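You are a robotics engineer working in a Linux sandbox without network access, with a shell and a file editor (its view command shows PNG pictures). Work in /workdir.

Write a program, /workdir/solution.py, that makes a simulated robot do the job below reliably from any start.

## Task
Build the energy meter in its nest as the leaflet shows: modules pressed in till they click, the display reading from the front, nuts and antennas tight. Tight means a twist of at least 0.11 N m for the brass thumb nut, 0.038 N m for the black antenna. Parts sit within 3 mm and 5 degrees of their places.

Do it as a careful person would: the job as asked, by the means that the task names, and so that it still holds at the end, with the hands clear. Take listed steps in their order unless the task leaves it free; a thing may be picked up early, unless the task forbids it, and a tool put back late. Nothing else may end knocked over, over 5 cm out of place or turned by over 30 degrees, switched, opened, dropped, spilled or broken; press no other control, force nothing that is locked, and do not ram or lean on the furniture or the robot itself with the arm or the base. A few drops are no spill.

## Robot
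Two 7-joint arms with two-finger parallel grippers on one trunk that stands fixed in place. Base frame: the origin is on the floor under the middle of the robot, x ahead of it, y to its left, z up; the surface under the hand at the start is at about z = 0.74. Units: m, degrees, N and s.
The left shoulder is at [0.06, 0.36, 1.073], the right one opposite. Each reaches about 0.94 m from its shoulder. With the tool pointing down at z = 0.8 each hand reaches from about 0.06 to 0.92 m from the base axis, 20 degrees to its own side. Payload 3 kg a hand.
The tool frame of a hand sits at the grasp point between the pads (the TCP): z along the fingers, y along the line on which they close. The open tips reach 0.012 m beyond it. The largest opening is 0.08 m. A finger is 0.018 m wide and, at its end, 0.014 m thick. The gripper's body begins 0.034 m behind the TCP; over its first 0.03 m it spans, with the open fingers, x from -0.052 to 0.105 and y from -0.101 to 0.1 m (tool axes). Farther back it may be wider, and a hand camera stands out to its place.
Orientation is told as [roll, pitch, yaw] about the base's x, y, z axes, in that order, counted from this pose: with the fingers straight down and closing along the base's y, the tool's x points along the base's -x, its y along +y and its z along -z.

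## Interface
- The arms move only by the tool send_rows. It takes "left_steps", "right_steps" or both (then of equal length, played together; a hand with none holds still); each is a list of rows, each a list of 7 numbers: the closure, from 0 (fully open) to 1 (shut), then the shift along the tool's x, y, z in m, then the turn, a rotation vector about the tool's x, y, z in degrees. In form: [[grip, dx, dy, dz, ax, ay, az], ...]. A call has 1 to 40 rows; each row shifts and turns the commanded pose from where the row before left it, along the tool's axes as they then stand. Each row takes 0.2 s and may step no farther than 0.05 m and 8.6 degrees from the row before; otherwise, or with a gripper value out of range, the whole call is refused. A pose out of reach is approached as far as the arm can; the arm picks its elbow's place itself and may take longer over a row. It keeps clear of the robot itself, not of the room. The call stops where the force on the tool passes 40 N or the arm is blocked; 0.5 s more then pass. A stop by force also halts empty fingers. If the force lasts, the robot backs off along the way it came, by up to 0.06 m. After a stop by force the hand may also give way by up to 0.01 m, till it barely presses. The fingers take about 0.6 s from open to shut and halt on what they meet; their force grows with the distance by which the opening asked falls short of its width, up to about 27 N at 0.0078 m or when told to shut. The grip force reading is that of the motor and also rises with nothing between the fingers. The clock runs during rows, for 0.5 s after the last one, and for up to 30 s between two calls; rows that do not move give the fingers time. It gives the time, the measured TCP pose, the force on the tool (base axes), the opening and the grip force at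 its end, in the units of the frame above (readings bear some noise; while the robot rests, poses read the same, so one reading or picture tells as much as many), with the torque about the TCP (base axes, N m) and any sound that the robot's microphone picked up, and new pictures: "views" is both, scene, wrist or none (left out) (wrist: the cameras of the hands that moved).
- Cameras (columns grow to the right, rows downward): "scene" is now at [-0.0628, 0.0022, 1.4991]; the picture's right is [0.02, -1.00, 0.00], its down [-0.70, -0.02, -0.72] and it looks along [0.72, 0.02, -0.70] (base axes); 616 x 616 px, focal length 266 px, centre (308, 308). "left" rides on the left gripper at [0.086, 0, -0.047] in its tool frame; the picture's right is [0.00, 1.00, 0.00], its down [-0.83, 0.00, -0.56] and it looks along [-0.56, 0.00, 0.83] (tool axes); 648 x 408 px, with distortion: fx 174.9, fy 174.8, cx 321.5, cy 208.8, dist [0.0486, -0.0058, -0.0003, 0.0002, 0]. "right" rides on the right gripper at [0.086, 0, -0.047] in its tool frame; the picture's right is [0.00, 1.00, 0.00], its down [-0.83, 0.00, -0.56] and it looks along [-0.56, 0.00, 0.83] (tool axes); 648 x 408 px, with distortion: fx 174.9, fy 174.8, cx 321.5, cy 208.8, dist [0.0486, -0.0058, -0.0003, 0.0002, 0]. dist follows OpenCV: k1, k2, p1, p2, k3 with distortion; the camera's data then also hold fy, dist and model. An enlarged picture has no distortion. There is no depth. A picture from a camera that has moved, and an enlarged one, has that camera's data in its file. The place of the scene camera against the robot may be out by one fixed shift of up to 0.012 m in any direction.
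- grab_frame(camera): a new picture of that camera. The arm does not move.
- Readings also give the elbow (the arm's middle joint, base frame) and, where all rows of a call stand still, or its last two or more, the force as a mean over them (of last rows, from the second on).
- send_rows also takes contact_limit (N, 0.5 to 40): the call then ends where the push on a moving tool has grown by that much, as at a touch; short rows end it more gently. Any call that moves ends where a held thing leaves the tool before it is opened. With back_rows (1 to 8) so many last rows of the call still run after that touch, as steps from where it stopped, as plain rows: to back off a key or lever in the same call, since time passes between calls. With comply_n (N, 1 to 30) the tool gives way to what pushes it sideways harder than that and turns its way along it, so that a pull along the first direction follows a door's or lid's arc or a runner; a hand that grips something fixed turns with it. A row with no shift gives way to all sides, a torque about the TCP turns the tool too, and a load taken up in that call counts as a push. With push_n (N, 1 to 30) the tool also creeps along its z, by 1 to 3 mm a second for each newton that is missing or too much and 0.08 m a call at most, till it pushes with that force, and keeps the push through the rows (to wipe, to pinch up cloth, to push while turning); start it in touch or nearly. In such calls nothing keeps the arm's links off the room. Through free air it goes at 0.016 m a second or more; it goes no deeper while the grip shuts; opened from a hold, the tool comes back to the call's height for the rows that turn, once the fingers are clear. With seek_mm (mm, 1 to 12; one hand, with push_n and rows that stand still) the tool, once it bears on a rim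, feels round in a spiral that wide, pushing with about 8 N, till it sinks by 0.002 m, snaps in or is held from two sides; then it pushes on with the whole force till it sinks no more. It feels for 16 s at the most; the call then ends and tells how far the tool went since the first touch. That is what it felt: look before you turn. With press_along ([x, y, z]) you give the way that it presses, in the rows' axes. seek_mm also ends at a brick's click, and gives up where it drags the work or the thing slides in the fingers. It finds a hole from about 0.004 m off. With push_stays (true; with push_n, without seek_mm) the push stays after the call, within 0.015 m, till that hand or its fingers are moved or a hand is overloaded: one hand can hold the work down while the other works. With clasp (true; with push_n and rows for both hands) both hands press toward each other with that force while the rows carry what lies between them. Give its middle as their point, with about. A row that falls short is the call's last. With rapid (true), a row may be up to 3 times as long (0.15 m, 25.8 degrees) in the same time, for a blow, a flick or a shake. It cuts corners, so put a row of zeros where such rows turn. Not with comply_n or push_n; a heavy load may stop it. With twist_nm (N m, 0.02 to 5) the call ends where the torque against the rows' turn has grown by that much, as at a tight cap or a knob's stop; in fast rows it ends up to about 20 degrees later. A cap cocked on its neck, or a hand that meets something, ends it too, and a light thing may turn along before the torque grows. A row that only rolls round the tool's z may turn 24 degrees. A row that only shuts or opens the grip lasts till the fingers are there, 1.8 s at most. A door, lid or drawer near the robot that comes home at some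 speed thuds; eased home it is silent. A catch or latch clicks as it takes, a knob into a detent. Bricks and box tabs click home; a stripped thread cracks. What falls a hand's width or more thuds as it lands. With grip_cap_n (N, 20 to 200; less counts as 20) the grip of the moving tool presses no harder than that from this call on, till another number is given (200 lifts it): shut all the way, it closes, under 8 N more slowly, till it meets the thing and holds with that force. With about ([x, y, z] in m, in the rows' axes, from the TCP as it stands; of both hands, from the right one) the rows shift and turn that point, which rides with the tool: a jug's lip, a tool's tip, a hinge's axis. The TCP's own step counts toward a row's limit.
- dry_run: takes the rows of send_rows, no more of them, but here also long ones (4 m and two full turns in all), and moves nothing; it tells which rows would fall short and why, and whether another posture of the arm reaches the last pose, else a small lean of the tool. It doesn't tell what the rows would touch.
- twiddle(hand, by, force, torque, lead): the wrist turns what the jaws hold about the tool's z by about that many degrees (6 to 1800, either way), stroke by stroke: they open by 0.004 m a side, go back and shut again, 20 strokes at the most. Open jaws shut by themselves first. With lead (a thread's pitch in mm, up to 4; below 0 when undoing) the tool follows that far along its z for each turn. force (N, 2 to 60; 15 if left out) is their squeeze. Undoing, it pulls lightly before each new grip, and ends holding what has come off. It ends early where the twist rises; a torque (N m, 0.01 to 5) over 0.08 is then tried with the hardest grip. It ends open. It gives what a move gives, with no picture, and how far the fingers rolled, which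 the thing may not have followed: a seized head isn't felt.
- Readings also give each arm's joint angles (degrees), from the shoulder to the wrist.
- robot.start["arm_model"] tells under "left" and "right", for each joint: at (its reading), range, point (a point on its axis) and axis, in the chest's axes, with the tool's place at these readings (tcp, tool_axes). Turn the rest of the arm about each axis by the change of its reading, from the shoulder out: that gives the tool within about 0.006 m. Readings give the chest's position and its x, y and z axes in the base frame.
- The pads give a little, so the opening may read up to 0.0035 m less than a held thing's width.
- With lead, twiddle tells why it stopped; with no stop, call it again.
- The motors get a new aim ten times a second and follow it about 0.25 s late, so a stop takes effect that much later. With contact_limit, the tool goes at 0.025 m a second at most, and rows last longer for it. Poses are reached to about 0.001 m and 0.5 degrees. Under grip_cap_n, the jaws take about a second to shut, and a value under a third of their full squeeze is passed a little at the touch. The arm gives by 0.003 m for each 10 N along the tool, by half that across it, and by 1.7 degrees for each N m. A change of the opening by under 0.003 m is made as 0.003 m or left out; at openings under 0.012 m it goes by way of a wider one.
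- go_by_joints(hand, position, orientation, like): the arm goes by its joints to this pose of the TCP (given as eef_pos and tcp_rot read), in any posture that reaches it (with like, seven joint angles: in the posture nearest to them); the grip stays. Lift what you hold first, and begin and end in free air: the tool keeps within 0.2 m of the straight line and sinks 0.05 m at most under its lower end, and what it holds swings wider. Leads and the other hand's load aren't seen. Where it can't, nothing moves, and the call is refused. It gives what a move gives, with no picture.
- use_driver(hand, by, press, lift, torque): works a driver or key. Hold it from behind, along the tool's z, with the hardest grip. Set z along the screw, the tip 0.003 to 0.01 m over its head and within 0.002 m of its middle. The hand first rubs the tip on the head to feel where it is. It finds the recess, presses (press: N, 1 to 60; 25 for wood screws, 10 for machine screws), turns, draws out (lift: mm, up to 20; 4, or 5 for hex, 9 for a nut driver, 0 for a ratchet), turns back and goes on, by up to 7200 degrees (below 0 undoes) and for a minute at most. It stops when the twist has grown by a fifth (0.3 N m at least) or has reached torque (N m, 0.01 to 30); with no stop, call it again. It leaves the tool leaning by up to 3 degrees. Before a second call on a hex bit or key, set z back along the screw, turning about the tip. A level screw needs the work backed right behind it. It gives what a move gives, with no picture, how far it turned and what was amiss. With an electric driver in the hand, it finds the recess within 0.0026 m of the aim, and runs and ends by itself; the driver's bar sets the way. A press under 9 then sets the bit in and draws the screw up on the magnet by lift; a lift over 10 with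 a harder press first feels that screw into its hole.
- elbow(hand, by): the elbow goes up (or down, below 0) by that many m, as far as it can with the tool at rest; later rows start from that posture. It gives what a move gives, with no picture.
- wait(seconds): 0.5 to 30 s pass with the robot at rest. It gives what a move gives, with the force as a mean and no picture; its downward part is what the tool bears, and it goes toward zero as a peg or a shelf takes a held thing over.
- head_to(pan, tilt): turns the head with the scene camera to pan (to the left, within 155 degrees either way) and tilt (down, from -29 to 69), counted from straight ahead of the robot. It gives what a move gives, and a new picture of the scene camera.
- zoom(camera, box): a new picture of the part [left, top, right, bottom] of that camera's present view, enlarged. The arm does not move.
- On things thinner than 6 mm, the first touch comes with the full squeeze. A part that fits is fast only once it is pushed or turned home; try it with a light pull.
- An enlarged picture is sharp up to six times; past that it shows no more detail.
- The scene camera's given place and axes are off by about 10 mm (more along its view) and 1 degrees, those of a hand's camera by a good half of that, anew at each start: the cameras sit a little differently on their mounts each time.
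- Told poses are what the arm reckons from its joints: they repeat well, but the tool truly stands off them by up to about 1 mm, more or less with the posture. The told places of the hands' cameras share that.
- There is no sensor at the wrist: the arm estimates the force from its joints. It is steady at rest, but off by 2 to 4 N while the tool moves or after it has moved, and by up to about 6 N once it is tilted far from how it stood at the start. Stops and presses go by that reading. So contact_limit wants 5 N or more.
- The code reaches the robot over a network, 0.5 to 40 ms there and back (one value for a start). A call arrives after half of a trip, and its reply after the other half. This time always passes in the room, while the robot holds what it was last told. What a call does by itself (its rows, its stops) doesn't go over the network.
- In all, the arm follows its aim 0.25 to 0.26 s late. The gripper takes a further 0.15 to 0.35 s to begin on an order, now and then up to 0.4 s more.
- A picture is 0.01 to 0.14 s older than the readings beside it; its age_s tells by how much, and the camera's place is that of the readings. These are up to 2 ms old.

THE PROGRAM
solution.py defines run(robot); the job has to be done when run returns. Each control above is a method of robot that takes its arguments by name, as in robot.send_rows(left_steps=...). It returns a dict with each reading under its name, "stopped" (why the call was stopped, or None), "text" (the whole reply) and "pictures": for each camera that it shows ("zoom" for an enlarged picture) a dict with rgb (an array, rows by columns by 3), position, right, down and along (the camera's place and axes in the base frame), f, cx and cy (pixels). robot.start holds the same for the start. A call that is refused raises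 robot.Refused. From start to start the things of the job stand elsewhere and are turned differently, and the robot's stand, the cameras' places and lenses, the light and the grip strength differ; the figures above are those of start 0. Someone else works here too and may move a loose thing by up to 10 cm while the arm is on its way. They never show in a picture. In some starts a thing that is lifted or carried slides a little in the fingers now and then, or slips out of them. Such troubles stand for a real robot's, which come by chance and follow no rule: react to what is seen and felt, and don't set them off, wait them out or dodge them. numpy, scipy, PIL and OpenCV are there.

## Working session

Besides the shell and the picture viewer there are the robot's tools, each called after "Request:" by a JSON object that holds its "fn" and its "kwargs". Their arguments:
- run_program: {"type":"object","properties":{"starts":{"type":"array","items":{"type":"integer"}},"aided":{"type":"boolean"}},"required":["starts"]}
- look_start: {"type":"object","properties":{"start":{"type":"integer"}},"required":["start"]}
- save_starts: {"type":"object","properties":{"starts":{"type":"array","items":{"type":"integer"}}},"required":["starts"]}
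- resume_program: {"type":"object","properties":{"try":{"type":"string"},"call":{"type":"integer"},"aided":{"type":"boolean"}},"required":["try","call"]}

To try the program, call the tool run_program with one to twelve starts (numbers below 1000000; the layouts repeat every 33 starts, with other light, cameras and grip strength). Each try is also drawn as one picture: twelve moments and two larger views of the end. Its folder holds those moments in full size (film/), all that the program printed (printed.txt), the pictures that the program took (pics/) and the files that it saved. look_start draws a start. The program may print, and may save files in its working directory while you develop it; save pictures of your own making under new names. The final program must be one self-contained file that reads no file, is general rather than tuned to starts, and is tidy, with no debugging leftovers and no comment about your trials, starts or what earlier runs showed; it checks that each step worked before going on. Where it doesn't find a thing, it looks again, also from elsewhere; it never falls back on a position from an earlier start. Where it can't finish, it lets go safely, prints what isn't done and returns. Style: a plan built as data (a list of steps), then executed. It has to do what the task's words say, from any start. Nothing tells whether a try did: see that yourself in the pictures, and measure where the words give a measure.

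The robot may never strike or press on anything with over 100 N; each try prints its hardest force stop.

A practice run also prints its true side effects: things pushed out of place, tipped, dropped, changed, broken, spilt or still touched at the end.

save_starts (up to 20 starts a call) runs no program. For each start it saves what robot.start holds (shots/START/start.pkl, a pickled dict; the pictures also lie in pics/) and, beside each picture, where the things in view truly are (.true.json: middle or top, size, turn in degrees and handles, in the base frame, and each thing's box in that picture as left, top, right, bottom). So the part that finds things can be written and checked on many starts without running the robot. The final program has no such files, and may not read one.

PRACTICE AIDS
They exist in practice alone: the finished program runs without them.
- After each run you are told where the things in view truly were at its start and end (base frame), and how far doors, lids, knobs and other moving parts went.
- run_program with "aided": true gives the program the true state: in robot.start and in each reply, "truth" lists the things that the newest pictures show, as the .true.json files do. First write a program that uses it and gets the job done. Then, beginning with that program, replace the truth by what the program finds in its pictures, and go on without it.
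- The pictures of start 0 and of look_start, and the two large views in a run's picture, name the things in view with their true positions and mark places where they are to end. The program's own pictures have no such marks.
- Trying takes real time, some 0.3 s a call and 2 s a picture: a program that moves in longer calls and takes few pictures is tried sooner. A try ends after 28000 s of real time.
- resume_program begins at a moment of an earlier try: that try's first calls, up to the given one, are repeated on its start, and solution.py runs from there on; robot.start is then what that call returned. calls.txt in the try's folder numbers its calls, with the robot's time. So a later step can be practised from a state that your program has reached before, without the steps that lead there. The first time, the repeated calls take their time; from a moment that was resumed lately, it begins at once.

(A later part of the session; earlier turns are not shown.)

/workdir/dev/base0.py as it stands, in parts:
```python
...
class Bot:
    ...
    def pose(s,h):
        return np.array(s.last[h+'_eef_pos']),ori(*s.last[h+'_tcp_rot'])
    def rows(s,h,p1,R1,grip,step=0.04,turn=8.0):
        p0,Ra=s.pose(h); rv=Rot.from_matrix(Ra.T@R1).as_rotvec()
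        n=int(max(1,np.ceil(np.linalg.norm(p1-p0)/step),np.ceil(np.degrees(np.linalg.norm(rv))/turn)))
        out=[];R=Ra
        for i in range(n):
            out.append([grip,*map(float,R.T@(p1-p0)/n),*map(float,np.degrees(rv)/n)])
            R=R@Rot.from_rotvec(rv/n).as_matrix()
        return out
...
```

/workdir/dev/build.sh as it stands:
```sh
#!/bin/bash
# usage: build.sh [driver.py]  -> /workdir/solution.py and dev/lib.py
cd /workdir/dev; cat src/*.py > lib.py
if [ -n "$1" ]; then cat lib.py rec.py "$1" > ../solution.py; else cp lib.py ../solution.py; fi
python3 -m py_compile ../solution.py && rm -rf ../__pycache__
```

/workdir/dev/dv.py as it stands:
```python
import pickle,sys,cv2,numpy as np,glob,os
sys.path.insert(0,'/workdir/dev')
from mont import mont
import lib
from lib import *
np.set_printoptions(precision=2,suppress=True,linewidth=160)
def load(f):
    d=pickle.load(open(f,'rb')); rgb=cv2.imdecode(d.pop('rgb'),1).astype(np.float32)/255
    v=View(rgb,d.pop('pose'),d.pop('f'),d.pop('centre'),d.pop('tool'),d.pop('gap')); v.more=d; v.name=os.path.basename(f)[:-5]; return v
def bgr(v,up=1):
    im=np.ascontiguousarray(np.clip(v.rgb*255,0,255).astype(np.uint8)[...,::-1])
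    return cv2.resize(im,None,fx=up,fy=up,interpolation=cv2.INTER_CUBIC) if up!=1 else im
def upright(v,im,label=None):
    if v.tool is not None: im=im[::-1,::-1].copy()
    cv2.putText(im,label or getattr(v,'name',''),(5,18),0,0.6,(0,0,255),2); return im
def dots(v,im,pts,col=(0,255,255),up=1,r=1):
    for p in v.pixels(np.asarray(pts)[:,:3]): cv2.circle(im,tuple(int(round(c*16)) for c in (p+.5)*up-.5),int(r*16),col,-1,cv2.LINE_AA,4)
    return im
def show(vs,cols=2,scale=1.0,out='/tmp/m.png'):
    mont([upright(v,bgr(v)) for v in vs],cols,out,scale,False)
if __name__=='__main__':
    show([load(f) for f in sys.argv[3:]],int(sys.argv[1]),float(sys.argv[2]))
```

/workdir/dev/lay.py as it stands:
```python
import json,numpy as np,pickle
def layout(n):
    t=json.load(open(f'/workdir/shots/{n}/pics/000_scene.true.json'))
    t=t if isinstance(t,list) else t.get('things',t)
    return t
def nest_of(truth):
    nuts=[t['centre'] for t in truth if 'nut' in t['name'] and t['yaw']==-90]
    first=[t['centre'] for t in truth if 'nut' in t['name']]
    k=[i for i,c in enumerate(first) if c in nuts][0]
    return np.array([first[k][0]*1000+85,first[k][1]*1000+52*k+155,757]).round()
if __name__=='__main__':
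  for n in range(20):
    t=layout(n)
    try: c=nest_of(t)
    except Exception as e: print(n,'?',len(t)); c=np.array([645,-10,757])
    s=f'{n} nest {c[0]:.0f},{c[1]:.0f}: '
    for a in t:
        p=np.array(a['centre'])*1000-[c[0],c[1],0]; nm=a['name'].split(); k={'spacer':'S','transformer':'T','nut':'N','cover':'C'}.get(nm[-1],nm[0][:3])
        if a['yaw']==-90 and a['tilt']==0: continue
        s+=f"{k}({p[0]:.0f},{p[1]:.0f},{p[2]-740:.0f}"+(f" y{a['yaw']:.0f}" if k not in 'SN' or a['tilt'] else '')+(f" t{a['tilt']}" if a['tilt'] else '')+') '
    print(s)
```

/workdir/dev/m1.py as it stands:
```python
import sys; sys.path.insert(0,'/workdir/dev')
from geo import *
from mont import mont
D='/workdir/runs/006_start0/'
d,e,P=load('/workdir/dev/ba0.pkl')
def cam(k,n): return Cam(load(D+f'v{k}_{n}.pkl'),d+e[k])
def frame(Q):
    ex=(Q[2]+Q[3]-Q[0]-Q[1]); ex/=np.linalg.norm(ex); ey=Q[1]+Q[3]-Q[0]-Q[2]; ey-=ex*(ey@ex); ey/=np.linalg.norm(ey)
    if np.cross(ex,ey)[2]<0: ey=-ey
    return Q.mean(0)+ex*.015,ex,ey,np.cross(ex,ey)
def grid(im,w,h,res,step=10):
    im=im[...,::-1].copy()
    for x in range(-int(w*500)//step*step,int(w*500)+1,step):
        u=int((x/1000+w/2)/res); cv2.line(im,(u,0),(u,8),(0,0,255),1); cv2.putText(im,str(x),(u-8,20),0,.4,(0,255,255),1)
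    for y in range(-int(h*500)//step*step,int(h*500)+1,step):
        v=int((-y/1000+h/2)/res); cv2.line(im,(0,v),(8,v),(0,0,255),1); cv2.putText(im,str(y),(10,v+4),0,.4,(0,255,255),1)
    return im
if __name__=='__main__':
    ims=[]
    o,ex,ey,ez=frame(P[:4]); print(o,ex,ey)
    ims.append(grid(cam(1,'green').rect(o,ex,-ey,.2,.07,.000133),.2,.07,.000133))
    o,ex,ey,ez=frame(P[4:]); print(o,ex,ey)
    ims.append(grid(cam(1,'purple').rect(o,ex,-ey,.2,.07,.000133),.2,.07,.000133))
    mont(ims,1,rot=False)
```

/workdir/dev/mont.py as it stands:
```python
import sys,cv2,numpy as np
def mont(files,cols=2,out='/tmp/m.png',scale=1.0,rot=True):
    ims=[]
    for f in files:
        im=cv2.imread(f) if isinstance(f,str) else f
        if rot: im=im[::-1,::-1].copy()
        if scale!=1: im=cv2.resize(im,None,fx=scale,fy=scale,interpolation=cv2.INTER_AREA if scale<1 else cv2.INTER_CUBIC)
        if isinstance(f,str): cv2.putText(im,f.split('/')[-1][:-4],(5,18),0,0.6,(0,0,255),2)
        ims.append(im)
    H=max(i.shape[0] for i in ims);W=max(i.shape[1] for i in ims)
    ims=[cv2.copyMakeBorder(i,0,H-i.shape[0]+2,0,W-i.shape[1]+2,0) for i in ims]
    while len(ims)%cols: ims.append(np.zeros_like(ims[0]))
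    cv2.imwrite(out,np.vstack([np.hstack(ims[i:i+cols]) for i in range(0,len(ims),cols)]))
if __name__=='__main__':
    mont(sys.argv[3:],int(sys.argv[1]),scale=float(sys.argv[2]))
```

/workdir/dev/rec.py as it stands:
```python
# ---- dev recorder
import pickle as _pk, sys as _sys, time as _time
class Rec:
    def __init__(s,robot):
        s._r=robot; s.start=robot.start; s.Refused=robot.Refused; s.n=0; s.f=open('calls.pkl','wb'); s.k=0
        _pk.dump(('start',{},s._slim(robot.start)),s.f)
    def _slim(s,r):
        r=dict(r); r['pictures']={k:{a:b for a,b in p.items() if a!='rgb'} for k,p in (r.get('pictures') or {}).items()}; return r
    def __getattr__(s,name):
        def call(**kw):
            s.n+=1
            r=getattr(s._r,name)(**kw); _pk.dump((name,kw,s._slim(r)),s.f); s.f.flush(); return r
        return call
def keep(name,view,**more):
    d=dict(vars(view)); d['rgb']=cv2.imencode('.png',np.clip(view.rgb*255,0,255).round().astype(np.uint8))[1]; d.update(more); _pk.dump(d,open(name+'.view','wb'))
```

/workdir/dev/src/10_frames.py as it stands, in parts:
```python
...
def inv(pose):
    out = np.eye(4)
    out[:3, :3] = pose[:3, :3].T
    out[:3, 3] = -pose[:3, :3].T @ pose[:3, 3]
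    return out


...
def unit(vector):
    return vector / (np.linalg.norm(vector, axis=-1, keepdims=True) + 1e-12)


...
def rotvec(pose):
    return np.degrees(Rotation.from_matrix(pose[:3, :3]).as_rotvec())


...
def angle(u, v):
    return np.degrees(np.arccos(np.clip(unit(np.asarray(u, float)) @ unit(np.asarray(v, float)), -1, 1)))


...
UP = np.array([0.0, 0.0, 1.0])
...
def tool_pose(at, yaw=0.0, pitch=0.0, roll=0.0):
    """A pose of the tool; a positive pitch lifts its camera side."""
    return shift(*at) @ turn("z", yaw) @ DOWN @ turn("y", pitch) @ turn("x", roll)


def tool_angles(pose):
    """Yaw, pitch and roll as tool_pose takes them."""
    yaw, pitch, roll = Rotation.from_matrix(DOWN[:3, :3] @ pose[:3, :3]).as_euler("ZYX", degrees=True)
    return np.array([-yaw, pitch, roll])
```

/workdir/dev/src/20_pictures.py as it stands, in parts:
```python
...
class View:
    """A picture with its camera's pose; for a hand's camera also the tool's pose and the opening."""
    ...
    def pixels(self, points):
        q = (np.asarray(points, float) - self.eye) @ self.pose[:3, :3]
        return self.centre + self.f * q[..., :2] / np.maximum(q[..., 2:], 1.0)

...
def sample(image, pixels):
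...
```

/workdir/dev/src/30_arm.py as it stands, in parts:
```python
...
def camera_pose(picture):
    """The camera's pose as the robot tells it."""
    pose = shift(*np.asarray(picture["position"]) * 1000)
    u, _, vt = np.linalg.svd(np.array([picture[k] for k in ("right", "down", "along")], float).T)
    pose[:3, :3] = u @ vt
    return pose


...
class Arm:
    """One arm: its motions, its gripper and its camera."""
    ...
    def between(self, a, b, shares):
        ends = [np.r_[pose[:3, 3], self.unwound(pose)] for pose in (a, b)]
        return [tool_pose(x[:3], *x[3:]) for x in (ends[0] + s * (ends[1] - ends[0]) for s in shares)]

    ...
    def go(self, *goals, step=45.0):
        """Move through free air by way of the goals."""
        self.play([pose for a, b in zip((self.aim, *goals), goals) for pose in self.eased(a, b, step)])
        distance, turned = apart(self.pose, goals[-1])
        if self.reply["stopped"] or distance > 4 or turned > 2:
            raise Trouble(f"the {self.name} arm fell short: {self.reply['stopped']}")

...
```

View /tmp/m.png

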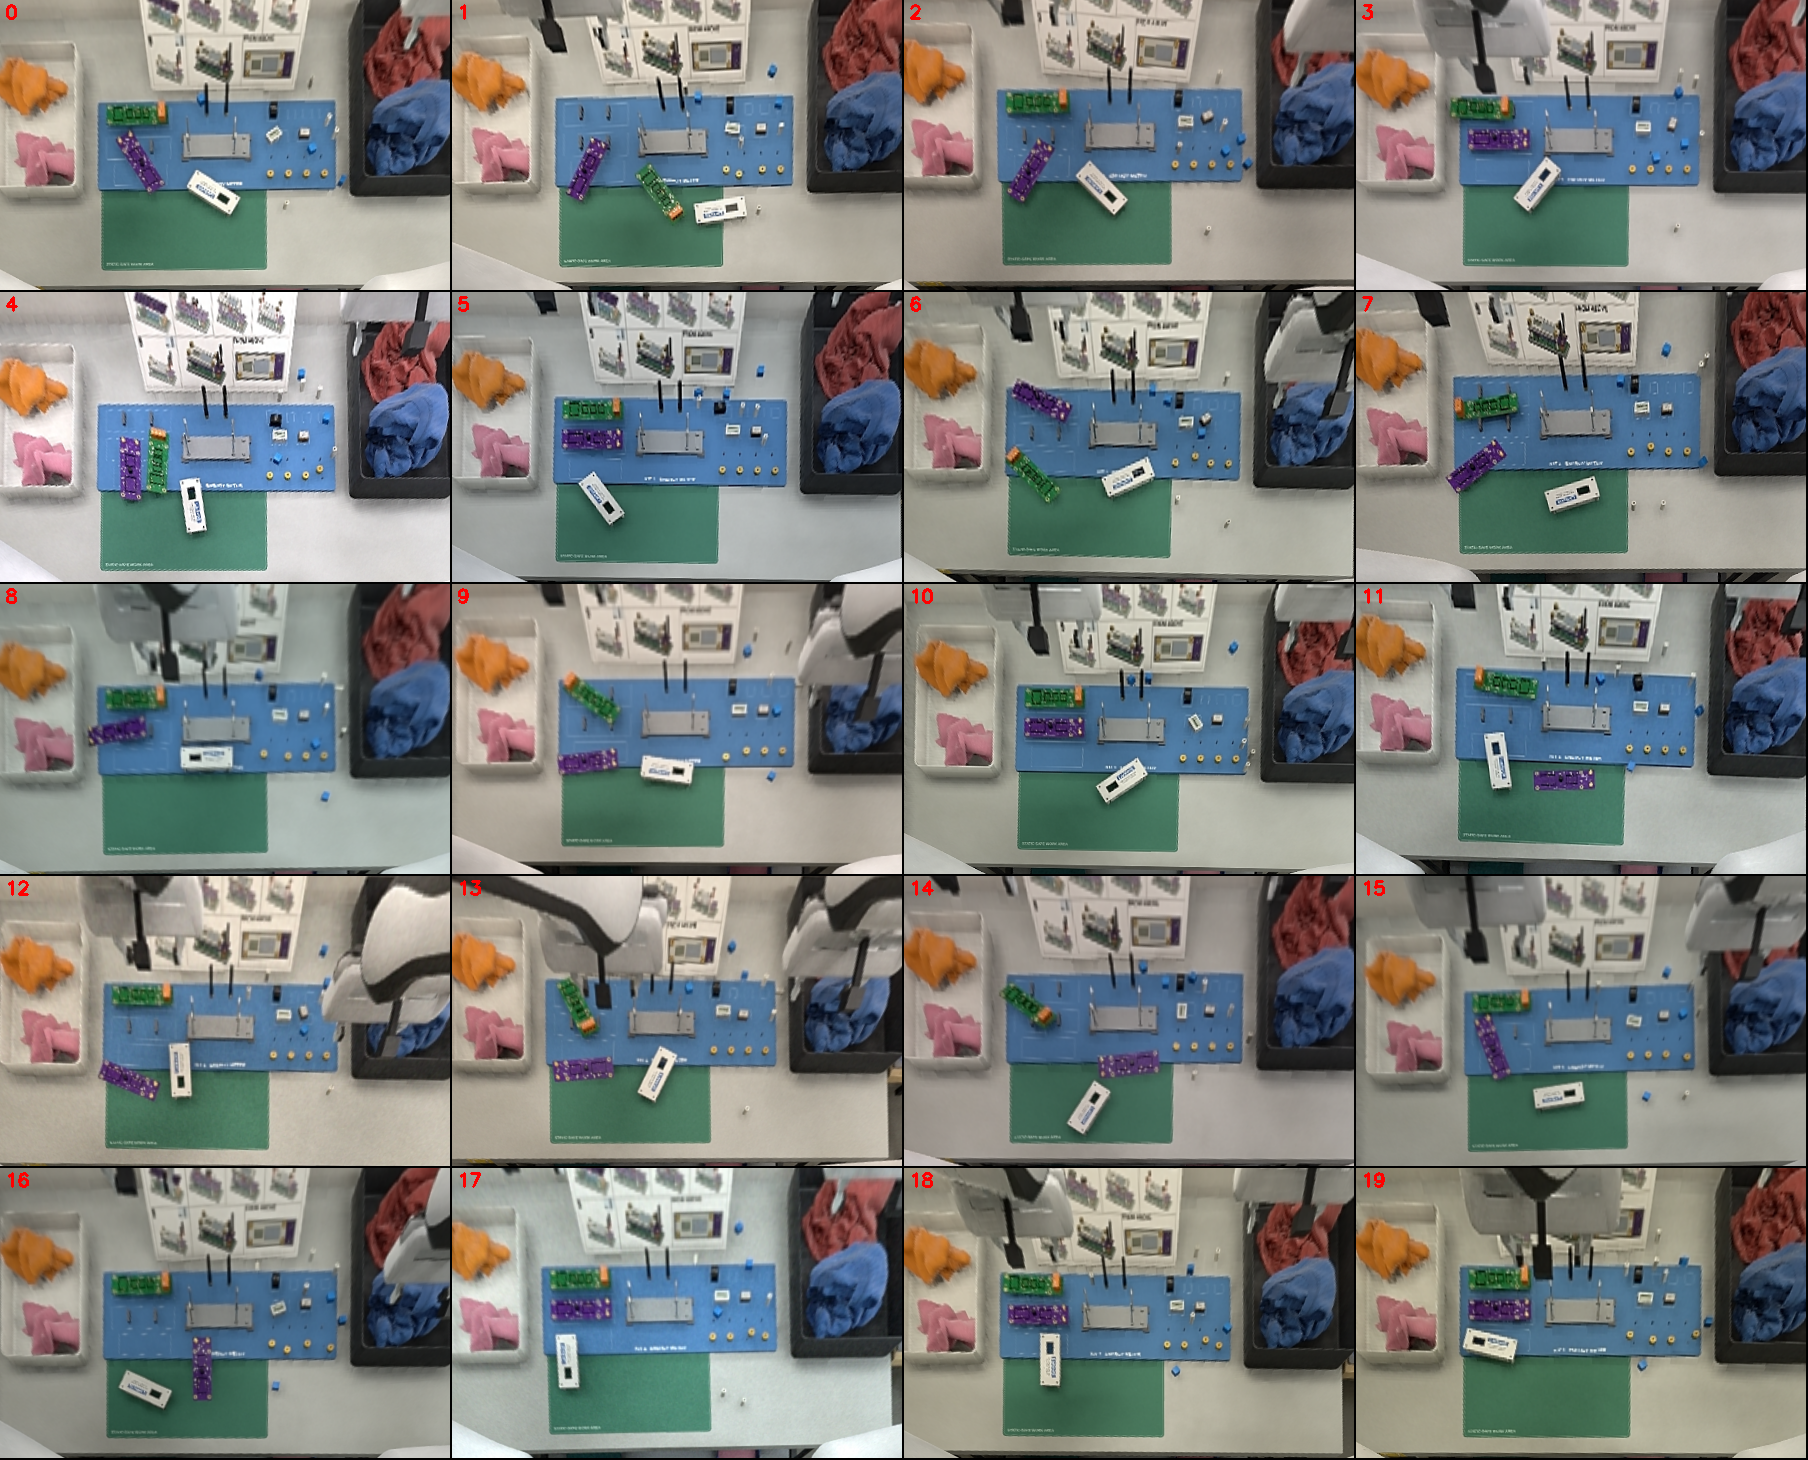

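```bash
cd /workdir/dev
cat > /tmp/a.py <<'EOF'
from dv import *
s=pickle.load(open('/workdir/shots/0/start.pkl','rb'))
for k in ('left','right'):
    for a,b in s['arm_model'][k].items(): print(k,a,b)
print([k for k in s])
f=open('../runs/008_start0/calls.pkl','rb'); L=[]
while True:
    try: L.append(pickle.load(f))
    except EOFError: break
print(L[-1][2]['text'])
for r in L[1:12]: print(r[0], r[2].get('left_finger_gap'), r[2].get('clock'))
EOF
./p /tmp/a.py; grep -l dry_run ../runs/*/solution.py; grep -h -m3 dry ../runs/*/printed.txt | cut -c1-600 | head
```

```text
left at [10.12, 6.96, 4.08, 107.82, -0.55, 65.24, 14.38]
left range [[-164.0, 164.0], [-99.0, 99.0], [-164.0, 164.0], [6.0, 174.0], [-164.0, 164.0], [-33.0, 179.0], [-209.0, 119.0]]
left point [[0.06, 0.36, 0.0], [0.06, 0.36, 0.0], [0.0977, 0.3533, 0.3137], [0.1771, 0.3332, 0.3037], [0.5485, 0.2387, 0.2178], [0.5485, 0.2387, 0.2178], [0.6337, 0.2168, 0.1108]]
left axis [[0.0, 0.0, -1.0], [0.1756, 0.9845, 0.0], [-0.1193, 0.0213, -0.9926], [0.2447, 0.9696, -0.0086], [-0.8796, 0.2257, 0.4187], [0.2486, 0.9686, 0.0001], [-0.0001, -0.0001, 1.0]]
left slides [False, False, False, False, False, False, False]
left tcp [0.6338, 0.2168, 0.0108]
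left tool_axes [[-1.0, 0.0002, -0.0001], [0.0002, 1.0, 0.0001], [0.0001, 0.0001, -1.0]]
right at [-6.27, -4.98, 1.23, 129.65, 0.13, 55.28, -5.21]
right range [[-164.0, 164.0], [-99.0, 99.0], [-164.0, 164.0], [6.0, 174.0], [-164.0, 164.0], [-33.0, 179.0], [-209.0, 119.0]]
right point [[0.06, -0.36, 0.0], [0.06, -0.36, 0.0], [0.0327, -0.357, 0.3148], [0.1146, -0.3642, 0.322], [0.4759, -0.3964, 0.1714], [0.4759, -0.3964, 0.1714], [0.5637, -0.4042, 0.0645]]
right axis [[0.0, 0.0, 1.0], [0.1092, 0.994, 0.0], [-0.0863, 0.0095, 0.9962], [0.0879, 0.9961, -0.0019], [0.8192, -0.0733, -0.5688], [0.0892, 0.996, 0.0], [0.001, -0.0001, -1.0]]
right slides [False, False, False, False, False, False, False]
right tcp [0.5638, -0.4042, -0.0355]
right tool_axes [[-1.0, -0.0016, -0.001], [-0.0016, 1.0, -0.0001], [0.001, -0.0001, -1.0]]
['stopped', 'text', 'clock', 'left_eef_pos', 'left_tcp_rot', 'left_contact_force', 'left_ft_torque', 'left_finger_gap', 'left_grasp_force', 'left_joint angles', 'left_elbow', 'right_eef_pos', 'right_tcp_rot', 'right_contact_force', 'right_ft_torque', 'right_finger_gap', 'right_grasp_force', 'right_joint angles', 'right_elbow', 'chest position', 'chest axes', 'head pan, tilt', 'pictures', 'arm_model']
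clock: 74.5
left_eef_pos: [0.3295, 0.4804, 0.9998]
left_tcp_rot: [0.0, -0.1, -0.1]
left_contact_force: [-0.1, -0.2, -0.6]
left_ft_torque: [0.04, 0.09, 0.0]
left_finger_gap: 0.0801
left_grasp_force: 0.1
left_joint angles: [-1.5, -46.0, -24.6, 167.3, -20.8, 57.6, -7.8]
left_elbow: [-0.116, 0.39, 1.3472]
right_eef_pos: [0.6699, -0.3489, 0.8264]
right_tcp_rot: [-0.7, 0.0, -0.5]
right_contact_force: [-4.4, -0.6, 10.8]
right_ft_torque: [-0.49, -0.02, -0.12]
right_finger_gap: 0.0798
right_grasp_force: 0.1
right_joint angles: [4.0, 31.3, -2.9, 113.7, 1.3, 35.1, 0.9]
right_elbow: [0.2942, -0.3482, 1.2998]
right joints allow a turn about the tool's z of: [150.0, -240.0]
chest position: [-0.0004, -0.0, 1.0729]
chest axes: [[1.0, 0.0, 0.0004], [0.0, 1.0, -0.0002], [-0.0004, 0.0002, 1.0]]
head pan, tilt: [1.2, 44.3]
send_rows 0.0801 1.8
send_rows 0.0801 3.3
wait 0.0801 4.3
zoom None None
send_rows 0.0244 6.4
wait 0.0244 7.4
zoom None None
send_rows 0.0801 9.0
send_rows 0.0801 11.5
send_rows 0.0801 13.4
send_rows 0.0801 14.9
```

```bash
cd /workdir/dev; cat > d_reach.py <<'EOF'
def run(robot):
    _sys.stdout=open('log.txt','w',buffering=1)
    L,R=arms=Arm(robot,'left'),Arm(robot,'right')
    park=lambda a: tool_pose((330,a.side*480,1000),0)
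    L.go(park(L))
    a=R; a.go(tool_pose((480,-200,950),0))
    rng=np.random.default_rng(0); out=[]
    for i in range(700):
        if i%2: p=(rng.uniform(330,560),rng.uniform(-350,250),760)
        else: p=(rng.uniform(560,950),rng.uniform(-430,220),765)
        T=tool_pose(p,rng.uniform(-180,180),rng.choice([0,0,-20,20,-35,-40,35,50,55]))
        top=T.copy(); top[2,3]=860
        poses=a.between(a.aim,top,np.linspace(0,1,13)[1:])+[T]; rows=[]; c=a.aim
        for q in poses:
            s=inv(c)@q; rows.append([0.0,*np.round(s[:3,3]/1000,6).tolist(),*np.round(rotvec(s),4).tolist()]); c=q
        r=robot.dry_run(right_steps=rows)
        out.append((T,{k:v for k,v in r.items() if k!='pictures'}))
    _pk.dump((out,a.shoulder),open('reach.pkl','wb'))
EOF
./build.sh d_reach.py
```

```text
(no output)
```

Request:
{"fn": "run_program", "kwargs": {"starts": [0]}}

```text
start 0: the program ran to its end; ended at 9 s after 702 calls; force stops 0; side effects: none; picture: runs/009_start0/film.png
truly, at the start (base frame, m): green power board middle [0.735, 0.22, 0.765], turned -90.0 degrees; purple logic board middle [0.599, 0.212, 0.76], turned 33.0 degrees; white meter cover middle [0.505, 0.0, 0.753], turned 59.0 degrees; cream spacer middle [0.473, -0.211, 0.752], turned -94.0 degrees; cream spacer middle [0.835, -0.285, 0.752], turned 55.0 degrees; cream spacer middle [0.674, -0.352, 0.76], turned -150.0 degrees; cream spacer middle [0.714, -0.331, 0.76], turned -146.0 degrees; black supply module middle [0.747, -0.175, 0.756], turned -90.0 degrees; blue transformer middle [0.781, 0.034, 0.755], turned 16.0 degrees; blue transformer middle [0.545, -0.375, 0.749], turned -119.0 degrees; blue transformer middle [0.635, -0.286, 0.755], turned 115.0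 degrees; display module middle [0.674, -0.176, 0.754], turned -54.0 degrees; brown radio module middle [0.68, -0.265, 0.754], turned -90.0 degrees; brass thumb nut middle [0.56, -0.165, 0.754], turned -90.0 degrees; brass thumb nut middle [0.56, -0.217, 0.754], turned -90.0 degrees; brass thumb nut middle [0.56, -0.269, 0.754], turned -90.0 degrees
truly, at the end (base frame, m): green power board middle [0.735, 0.22, 0.765], turned -90.0 degrees; purple logic board middle [0.599, 0.212, 0.76], turned 33.0 degrees; white meter cover middle [0.505, 0.0, 0.753], turned 59.0 degrees; cream spacer middle [0.473, -0.211, 0.752], turned -94.0 degrees; cream spacer middle [0.835, -0.285, 0.752], turned 55.0 degrees; cream spacer middle [0.674, -0.352, 0.76], turned -150.0 degrees; cream spacer middle [0.714, -0.331, 0.76], turned -146.0 degrees; black supply module middle [0.747, -0.175, 0.756], turned -90.0 degrees; blue transformer middle [0.781, 0.034, 0.755], turned 16.0 degrees; blue transformer middle [0.545, -0.375, 0.749], turned -119.0 degrees; blue transformer middle [0.635, -0.286, 0.755], turned 115.0 degrees; display module middle [0.674, -0.176, 0.754], turned -54.0 degrees; brown radio module middle [0.68, -0.265, 0.754], turned -90.0 degrees; brass thumb nut middle [0.56, -0.165, 0.754], turned -90.0 degrees; brass thumb nut middle [0.56, -0.217, 0.754], turned -90.0 degrees; brass thumb nut middle [0.56, -0.269, 0.754], turned -90.0 degrees
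```

```bash
cd /workdir/dev; cat > /tmp/a.py <<'EOF'
from dv import *
import collections,re
out,sh=pickle.load(open('../runs/009_start0/reach.pkl','rb'))
c=collections.Counter(re.sub(r'[-\d.]+','#',r['text'])[:260] for T,r in out)
for k,n in c.most_common(12): print(n,repr(k))
print(out[1][1].keys())
EOF
./p /tmp/a.py
```

```text
532 'every row is in reach'
36 'right hand would fall short: row #, #, #, # (row #: the arm is stretched; short by # m and # degrees; no clear posture reaches the last pose from here)'
32 'right hand would fall short: row #, #, # (row #: the arm is stretched; short by # m and # degrees; no clear posture reaches the last pose from here)'
27 'right hand would fall short: row #, #, #, #, # (row #: the arm is stretched; short by # m and # degrees; no clear posture reaches the last pose from here)'
20 'right hand would fall short: row #, # (row #: the arm is stretched; short by # m and # degrees; no clear posture reaches the last pose from here; it does with the tool turned by [#, #, #] degrees about the base axes)'
14 'right hand would fall short: row #, #, #, #, #, # (row #: the arm is stretched; short by # m and # degrees; no clear posture reaches the last pose from here)'
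11 'right hand would fall short: row #, # (row #: the arm is stretched; short by # m and # degrees; no clear posture reaches the last pose from here)'
5 'right hand would fall short: row # (row #: the arm is stretched; short by # m and # degrees; no clear posture reaches the last pose from here; it does with the tool turned by [#, #, #] degrees about the base axes)'
4 'right hand would fall short: row #, #, # (row #: the arm is stretched; short by # m and # degrees; no clear posture reaches the last pose from here; it does with the tool turned by [#, #, #] degrees about the base axes)'
4 'right hand would fall short: row # (row #: the arm is stretched; short by # m and # degrees; no clear posture reaches the last pose from here)'
2 'right hand would fall short: row #, #, #, # (row #: joint # at its end (# is at the shoulder); short by # m and # degrees; no clear posture reaches the last pose from here)'
2 'right hand would fall short: row # (row #: joint # at its end (# is at the shoulder); short by # m and # degrees; no clear posture reaches the last pose from here; it does with the tool turned by [#, #, #] degrees about the base axes)'
dict_keys(['stopped', 'text', 'every row is in reach'])
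```

```bash
cd /workdir/dev; cat > /tmp/a.py <<'EOF'
from dv import *
import collections,re
out,sh=pickle.load(open('../runs/009_start0/reach.pkl','rb'))
def feat(pose,side=-1):
    z = pose[:3, 2]
    flange = pose[:3, 3] - 207 * z - sh
    forearm = unit(unit(flange * [1, 1, 0]) - 0.45 * UP)
    for _ in range(6):
        out = unit(forearm - z * (forearm @ z))
        wrist = flange - 88 * out
        span = np.clip(np.linalg.norm(wrist), 100, 719)
        dip = np.arccos((span ** 2 + 392.8 ** 2 - 326.6 ** 2) / (2 * span * 392.8)) + np.radians(12.1)
        across = unit(np.cross(UP, wrist))
        forearm = unit(wrist) * np.cos(dip) + np.cross(across, unit(wrist)) * np.sin(dip)
    roll = side * np.degrees(np.arctan2(out @ pose[:3, 1], -out @ pose[:3, 0]))
    return np.array([np.linalg.norm(wrist),angle(forearm,z),angle(np.cross(z, out), -across),roll,np.linalg.norm(flange)])
F=np.array([feat(T) for T,r in out]); ok=np.array(['every' in r['text'] for T,r in out])
print('ok longest',np.sort(F[ok,0])[-12:]); print('fail shortest',np.sort(F[~ok,0])[:25])
for (T,r),f in zip(out,F):
    if 'every' not in r['text'] and f[0]<712: print(T[:3,3].round(),tool_angles(T).round(),f.round(),r['text'][29:130])
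print('ok: min span',F[ok,0].min(),'min j6',np.sort(F[ok,1])[:8],'max j5',np.sort(F[ok,2])[-8:])
print(np.histogram(F[ok,3],np.arange(-180,181,15))[0])
EOF
./p /tmp/a.py
```

```text
ok longest [715.74 715.78 715.87 716.75 719.33 722.24 722.37 722.85 726.44 728.67 733.8  746.3 ]
fail shortest [230.1  265.07 281.9  366.33 392.23 700.23 723.26 723.55 725.61 728.37 728.59 729.7  729.83 730.34 731.7  731.8  732.23 732.97 733.04 735.15 735.31 736.66
 738.84 738.93 740.24]
[ 343. -148.  760.] [-126.   50.    0.] [282.  51. 156.   0. 275.] row 12, 13 (row 12: the arm would meet the robot's body; short by 0.015 m and 20.0 degrees; another p
[ 906. -283.  765.] [-135.   50.    0.] [700.  33.  73. -79. 755.] row 12, 13 (row 12: joint 2, 7 at its end (1 is at the shoulder); short by 0.004 m and 2.0 degrees; a
[ 359. -306.  760.] [-155.   55.    0.] [230.  64. 156.   5. 244.] row 11, 12, 13 (row 11: joint 4, 5 at its end (1 is at the shoulder); short by 0.004 m and 5.0 degree
[ 363. -342.  760.] [-24. -40.   0.] [ 265.   39.  145. -179.  249.] row 12 (row 12: the arm would meet the robot's body; short by 0.009 m and 2.0 degrees; another postur
[ 534. -305.  760.] [-177.   50.    0.] [392.  38. 175.   1. 367.] row 13 (row 13: joint 5 at its end (1 is at the shoulder); short by 0.027 m and 0.0 degrees; no clear
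[ 352. -144.  760.] [-113.   20.   -0.] [366.  10. 135. -20. 326.] row 13 (row 13: joint 1, 7 at its end (1 is at the shoulder); short by 0.053 m and 0.0 degrees; anoth
ok: min span 275.0979195065266 min j6 [1.   1.62 1.87 2.57 2.83 3.09 3.38 3.62] max j5 [177.41 179.28 179.38 180.   180.   180.   180.   180.  ]
[30 26 23 22  6 14  9 19 18 28 33 32 37 38 29 22 14 13 18 10 12 27 27 25]
```

```bash
cd /workdir/dev; cat > /tmp/a.py <<'EOF'
from dv import *
from lay import *
for n in range(20):
    s=pickle.load(open(f'/workdir/shots/{n}/start.pkl','rb'))
    p=s['pictures']['scene']; v=View(p['rgb'].astype(np.float32)/255.,camera_pose(p),p['f'],np.array([p['cx'],p['cy']])-.5)
    t=layout(n); N=nest_of(t)
    def med(c,h,z):
        X,Y=np.meshgrid(np.linspace(-h[0],h[0],25),np.linspace(-h[1],h[1],25)); return np.median(sample(v.rgb,v.pixels(np.stack([X+c[0],Y+c[1],X*0+z],-1))).reshape(-1,3),0)
    g=med(N+[-270,-330,0],(70,120),740)
    hsv=lambda c: cv2.cvtColor((c/g*0.6).astype(np.float32)[None,None],cv2.COLOR_RGB2HSV)[0,0]
    print(n,'grey',g,'mat',hsv(med(N,(100,320),748)),'gmat',hsv(med(N+[-290,100,0],(40,200),740)),'gb',hsv(med(np.array(t[0]['centre'])*1000,(18,18),758)),'pb',hsv(med(np.array(t[1]['centre'])*1000,(22,22),758)),'nest',hsv(med(N,(15,50),757)))
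EOF
./p /tmp/a.py; cat m3.py | head -60
```

```text
0 grey [0.79 0.78 0.73] mat [211.98   0.52   0.51] gmat [159.14   0.41   0.36] gb [136.12   0.59   0.28] pb [268.57   0.61   0.34] nest [227.01   0.04   0.51]
1 grey [0.75 0.73 0.68] mat [211.74   0.5    0.55] gmat [158.14   0.4    0.36] gb [140.02   0.42   0.33] pb [269.2    0.64   0.34] nest [223.25   0.04   0.52]
2 grey [0.69 0.66 0.61] mat [211.49   0.51   0.52] gmat [159.1    0.4    0.38] gb [194.98   0.54   0.29] pb [264.57   0.58   0.35] nest [228.81   0.13   0.5 ]
3 grey [0.76 0.74 0.72] mat [211.58   0.52   0.51] gmat [159.2    0.42   0.34] gb [155.97   0.57   0.23] pb [264.56   0.58   0.31] nest [227.51   0.05   0.5 ]
4 grey [0.88 0.87 0.87] mat [211.55   0.52   0.52] gmat [160.16   0.41   0.34] gb [141.24   0.59   0.33] pb [267.68   0.6    0.37] nest [218.07   0.07   0.49]
5 grey [0.69 0.71 0.7 ] mat [211.21   0.52   0.52] gmat [160.79   0.42   0.35] gb [143.74   0.59   0.29] pb [265.39   0.64   0.32] nest [223.68   0.06   0.52]
6 grey [0.71 0.71 0.66] mat [211.61   0.53   0.49] gmat [159.04   0.42   0.34] gb [140.5    0.57   0.31] pb [259.25   0.59   0.34] nest [229.9    0.04   0.48]
7 grey [0.7  0.69 0.65] mat [211.64   0.53   0.49] gmat [159.53   0.42   0.35] gb [211.82   0.51   0.29] pb [258.86   0.54   0.28] nest [212.11   0.55   0.43]
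8 grey [0.68 0.72 0.7 ] mat [210.85   0.52   0.52] gmat [159.69   0.42   0.35] gb [135.01   0.61   0.27] pb [266.08   0.64   0.29] nest [224.36   0.05   0.5 ]
9 grey [0.76 0.73 0.69] mat [211.91   0.5    0.53] gmat [157.81   0.4    0.33] gb [177.66   0.44   0.35] pb [268.15   0.57   0.35] nest [225.94   0.05   0.52]
10 grey [0.72 0.73 0.68] mat [211.32   0.52   0.5 ] gmat [158.28   0.42   0.32] gb [138.67   0.63   0.28] pb [269.2    0.64   0.32] nest [225.71   0.04   0.48]
11 grey [0.7  0.72 0.7 ] mat [211.32   0.52   0.52] gmat [159.65   0.41   0.36] gb [211.63   0.56   0.42] pb [259.48   0.46   0.35] nest [212.04   0.48   0.48]
12 grey [0.75 0.72 0.66] mat [211.02   0.51   0.53] gmat [158.31   0.4    0.37] gb [133.01   0.52   0.33] pb [265.22   0.53   0.36] nest [226.88   0.05   0.52]
13 grey [0.74 0.71 0.66] mat [211.33   0.51   0.52] gmat [158.78   0.4    0.37] gb [149.13   0.45   0.35] pb [268.12   0.5    0.37] nest [237.61   0.03   0.49]
14 grey [0.67 0.64 0.62] mat [212.15   0.52   0.52] gmat [159.05   0.41   0.37] gb [140.59   0.64   0.29] pb [268.4    0.44   0.37] nest [224.2    0.04   0.52]
15 grey [0.62 0.62 0.58] mat [211.47   0.53   0.55] gmat [159.25   0.42   0.37] gb [203.55   0.25   0.53] pb [259.32   0.49   0.4 ] nest [224.39   0.06   0.56]
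16 grey [0.66 0.67 0.63] mat [210.96   0.53   0.5 ] gmat [160.31   0.44   0.33] gb [135.92   0.6    0.28] pb [267.57   0.48   0.34] nest [230.02   0.04   0.48]
17 grey [0.79 0.83 0.81] mat [211.26   0.51   0.51] gmat [160.37   0.41   0.37] gb [146.75   0.52   0.29] pb [264.83   0.59   0.34] nest [223.91   0.05   0.52]
18 grey [0.69 0.68 0.61] mat [211.82   0.52   0.55] gmat [157.57   0.41   0.35] gb [135.33   0.59   0.3 ] pb [269.3    0.61   0.35] nest [226.59   0.05   0.56]
19 grey [0.69 0.68 0.59] mat [211.74   0.51   0.54] gmat [157.21   0.4    0.37] gb [137.86   0.56   0.3 ] pb [269.4    0.63   0.34] nest [236.54   0.04   0.54]
from ef import *
import m1
cams=[mm(m1.cam(k,'nest')) for k in (0,1,2,3,4,5,6,7)]
def nest(x,c):
    R=rz(x[2]-90); t=np.array([x[0],x[1],0]); eye=R.T@(c.c-t); hl,hw,zt,rb,zb,rs,zs,rt,xo=x[3:12]
    E=[rect([xo,0,zt],hl,hw,20)]
    for a in(-80,50):
        for b in(-21,21):
            E+=[rod([a,b],rs,zb+6,zs-14,eye),arc([a,b,zb],rb,eye,True),arc([a,b,zt],rb,eye,True),circ([a,b,zs],rt,8)]
    return place(np.vstack(E),R,t)
x=fit(cams,nest,[645,-10.5,0,95,33,756,5.5,760,2.5,815,1.5,0],[5,5,2,3,3,3,1,3,1,5,1,2],draw=[0,3,5,6],names='x y yaw hl hw zt rb zb rs zs rt xo',reaches=(12,8,5,3,2,2))
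```

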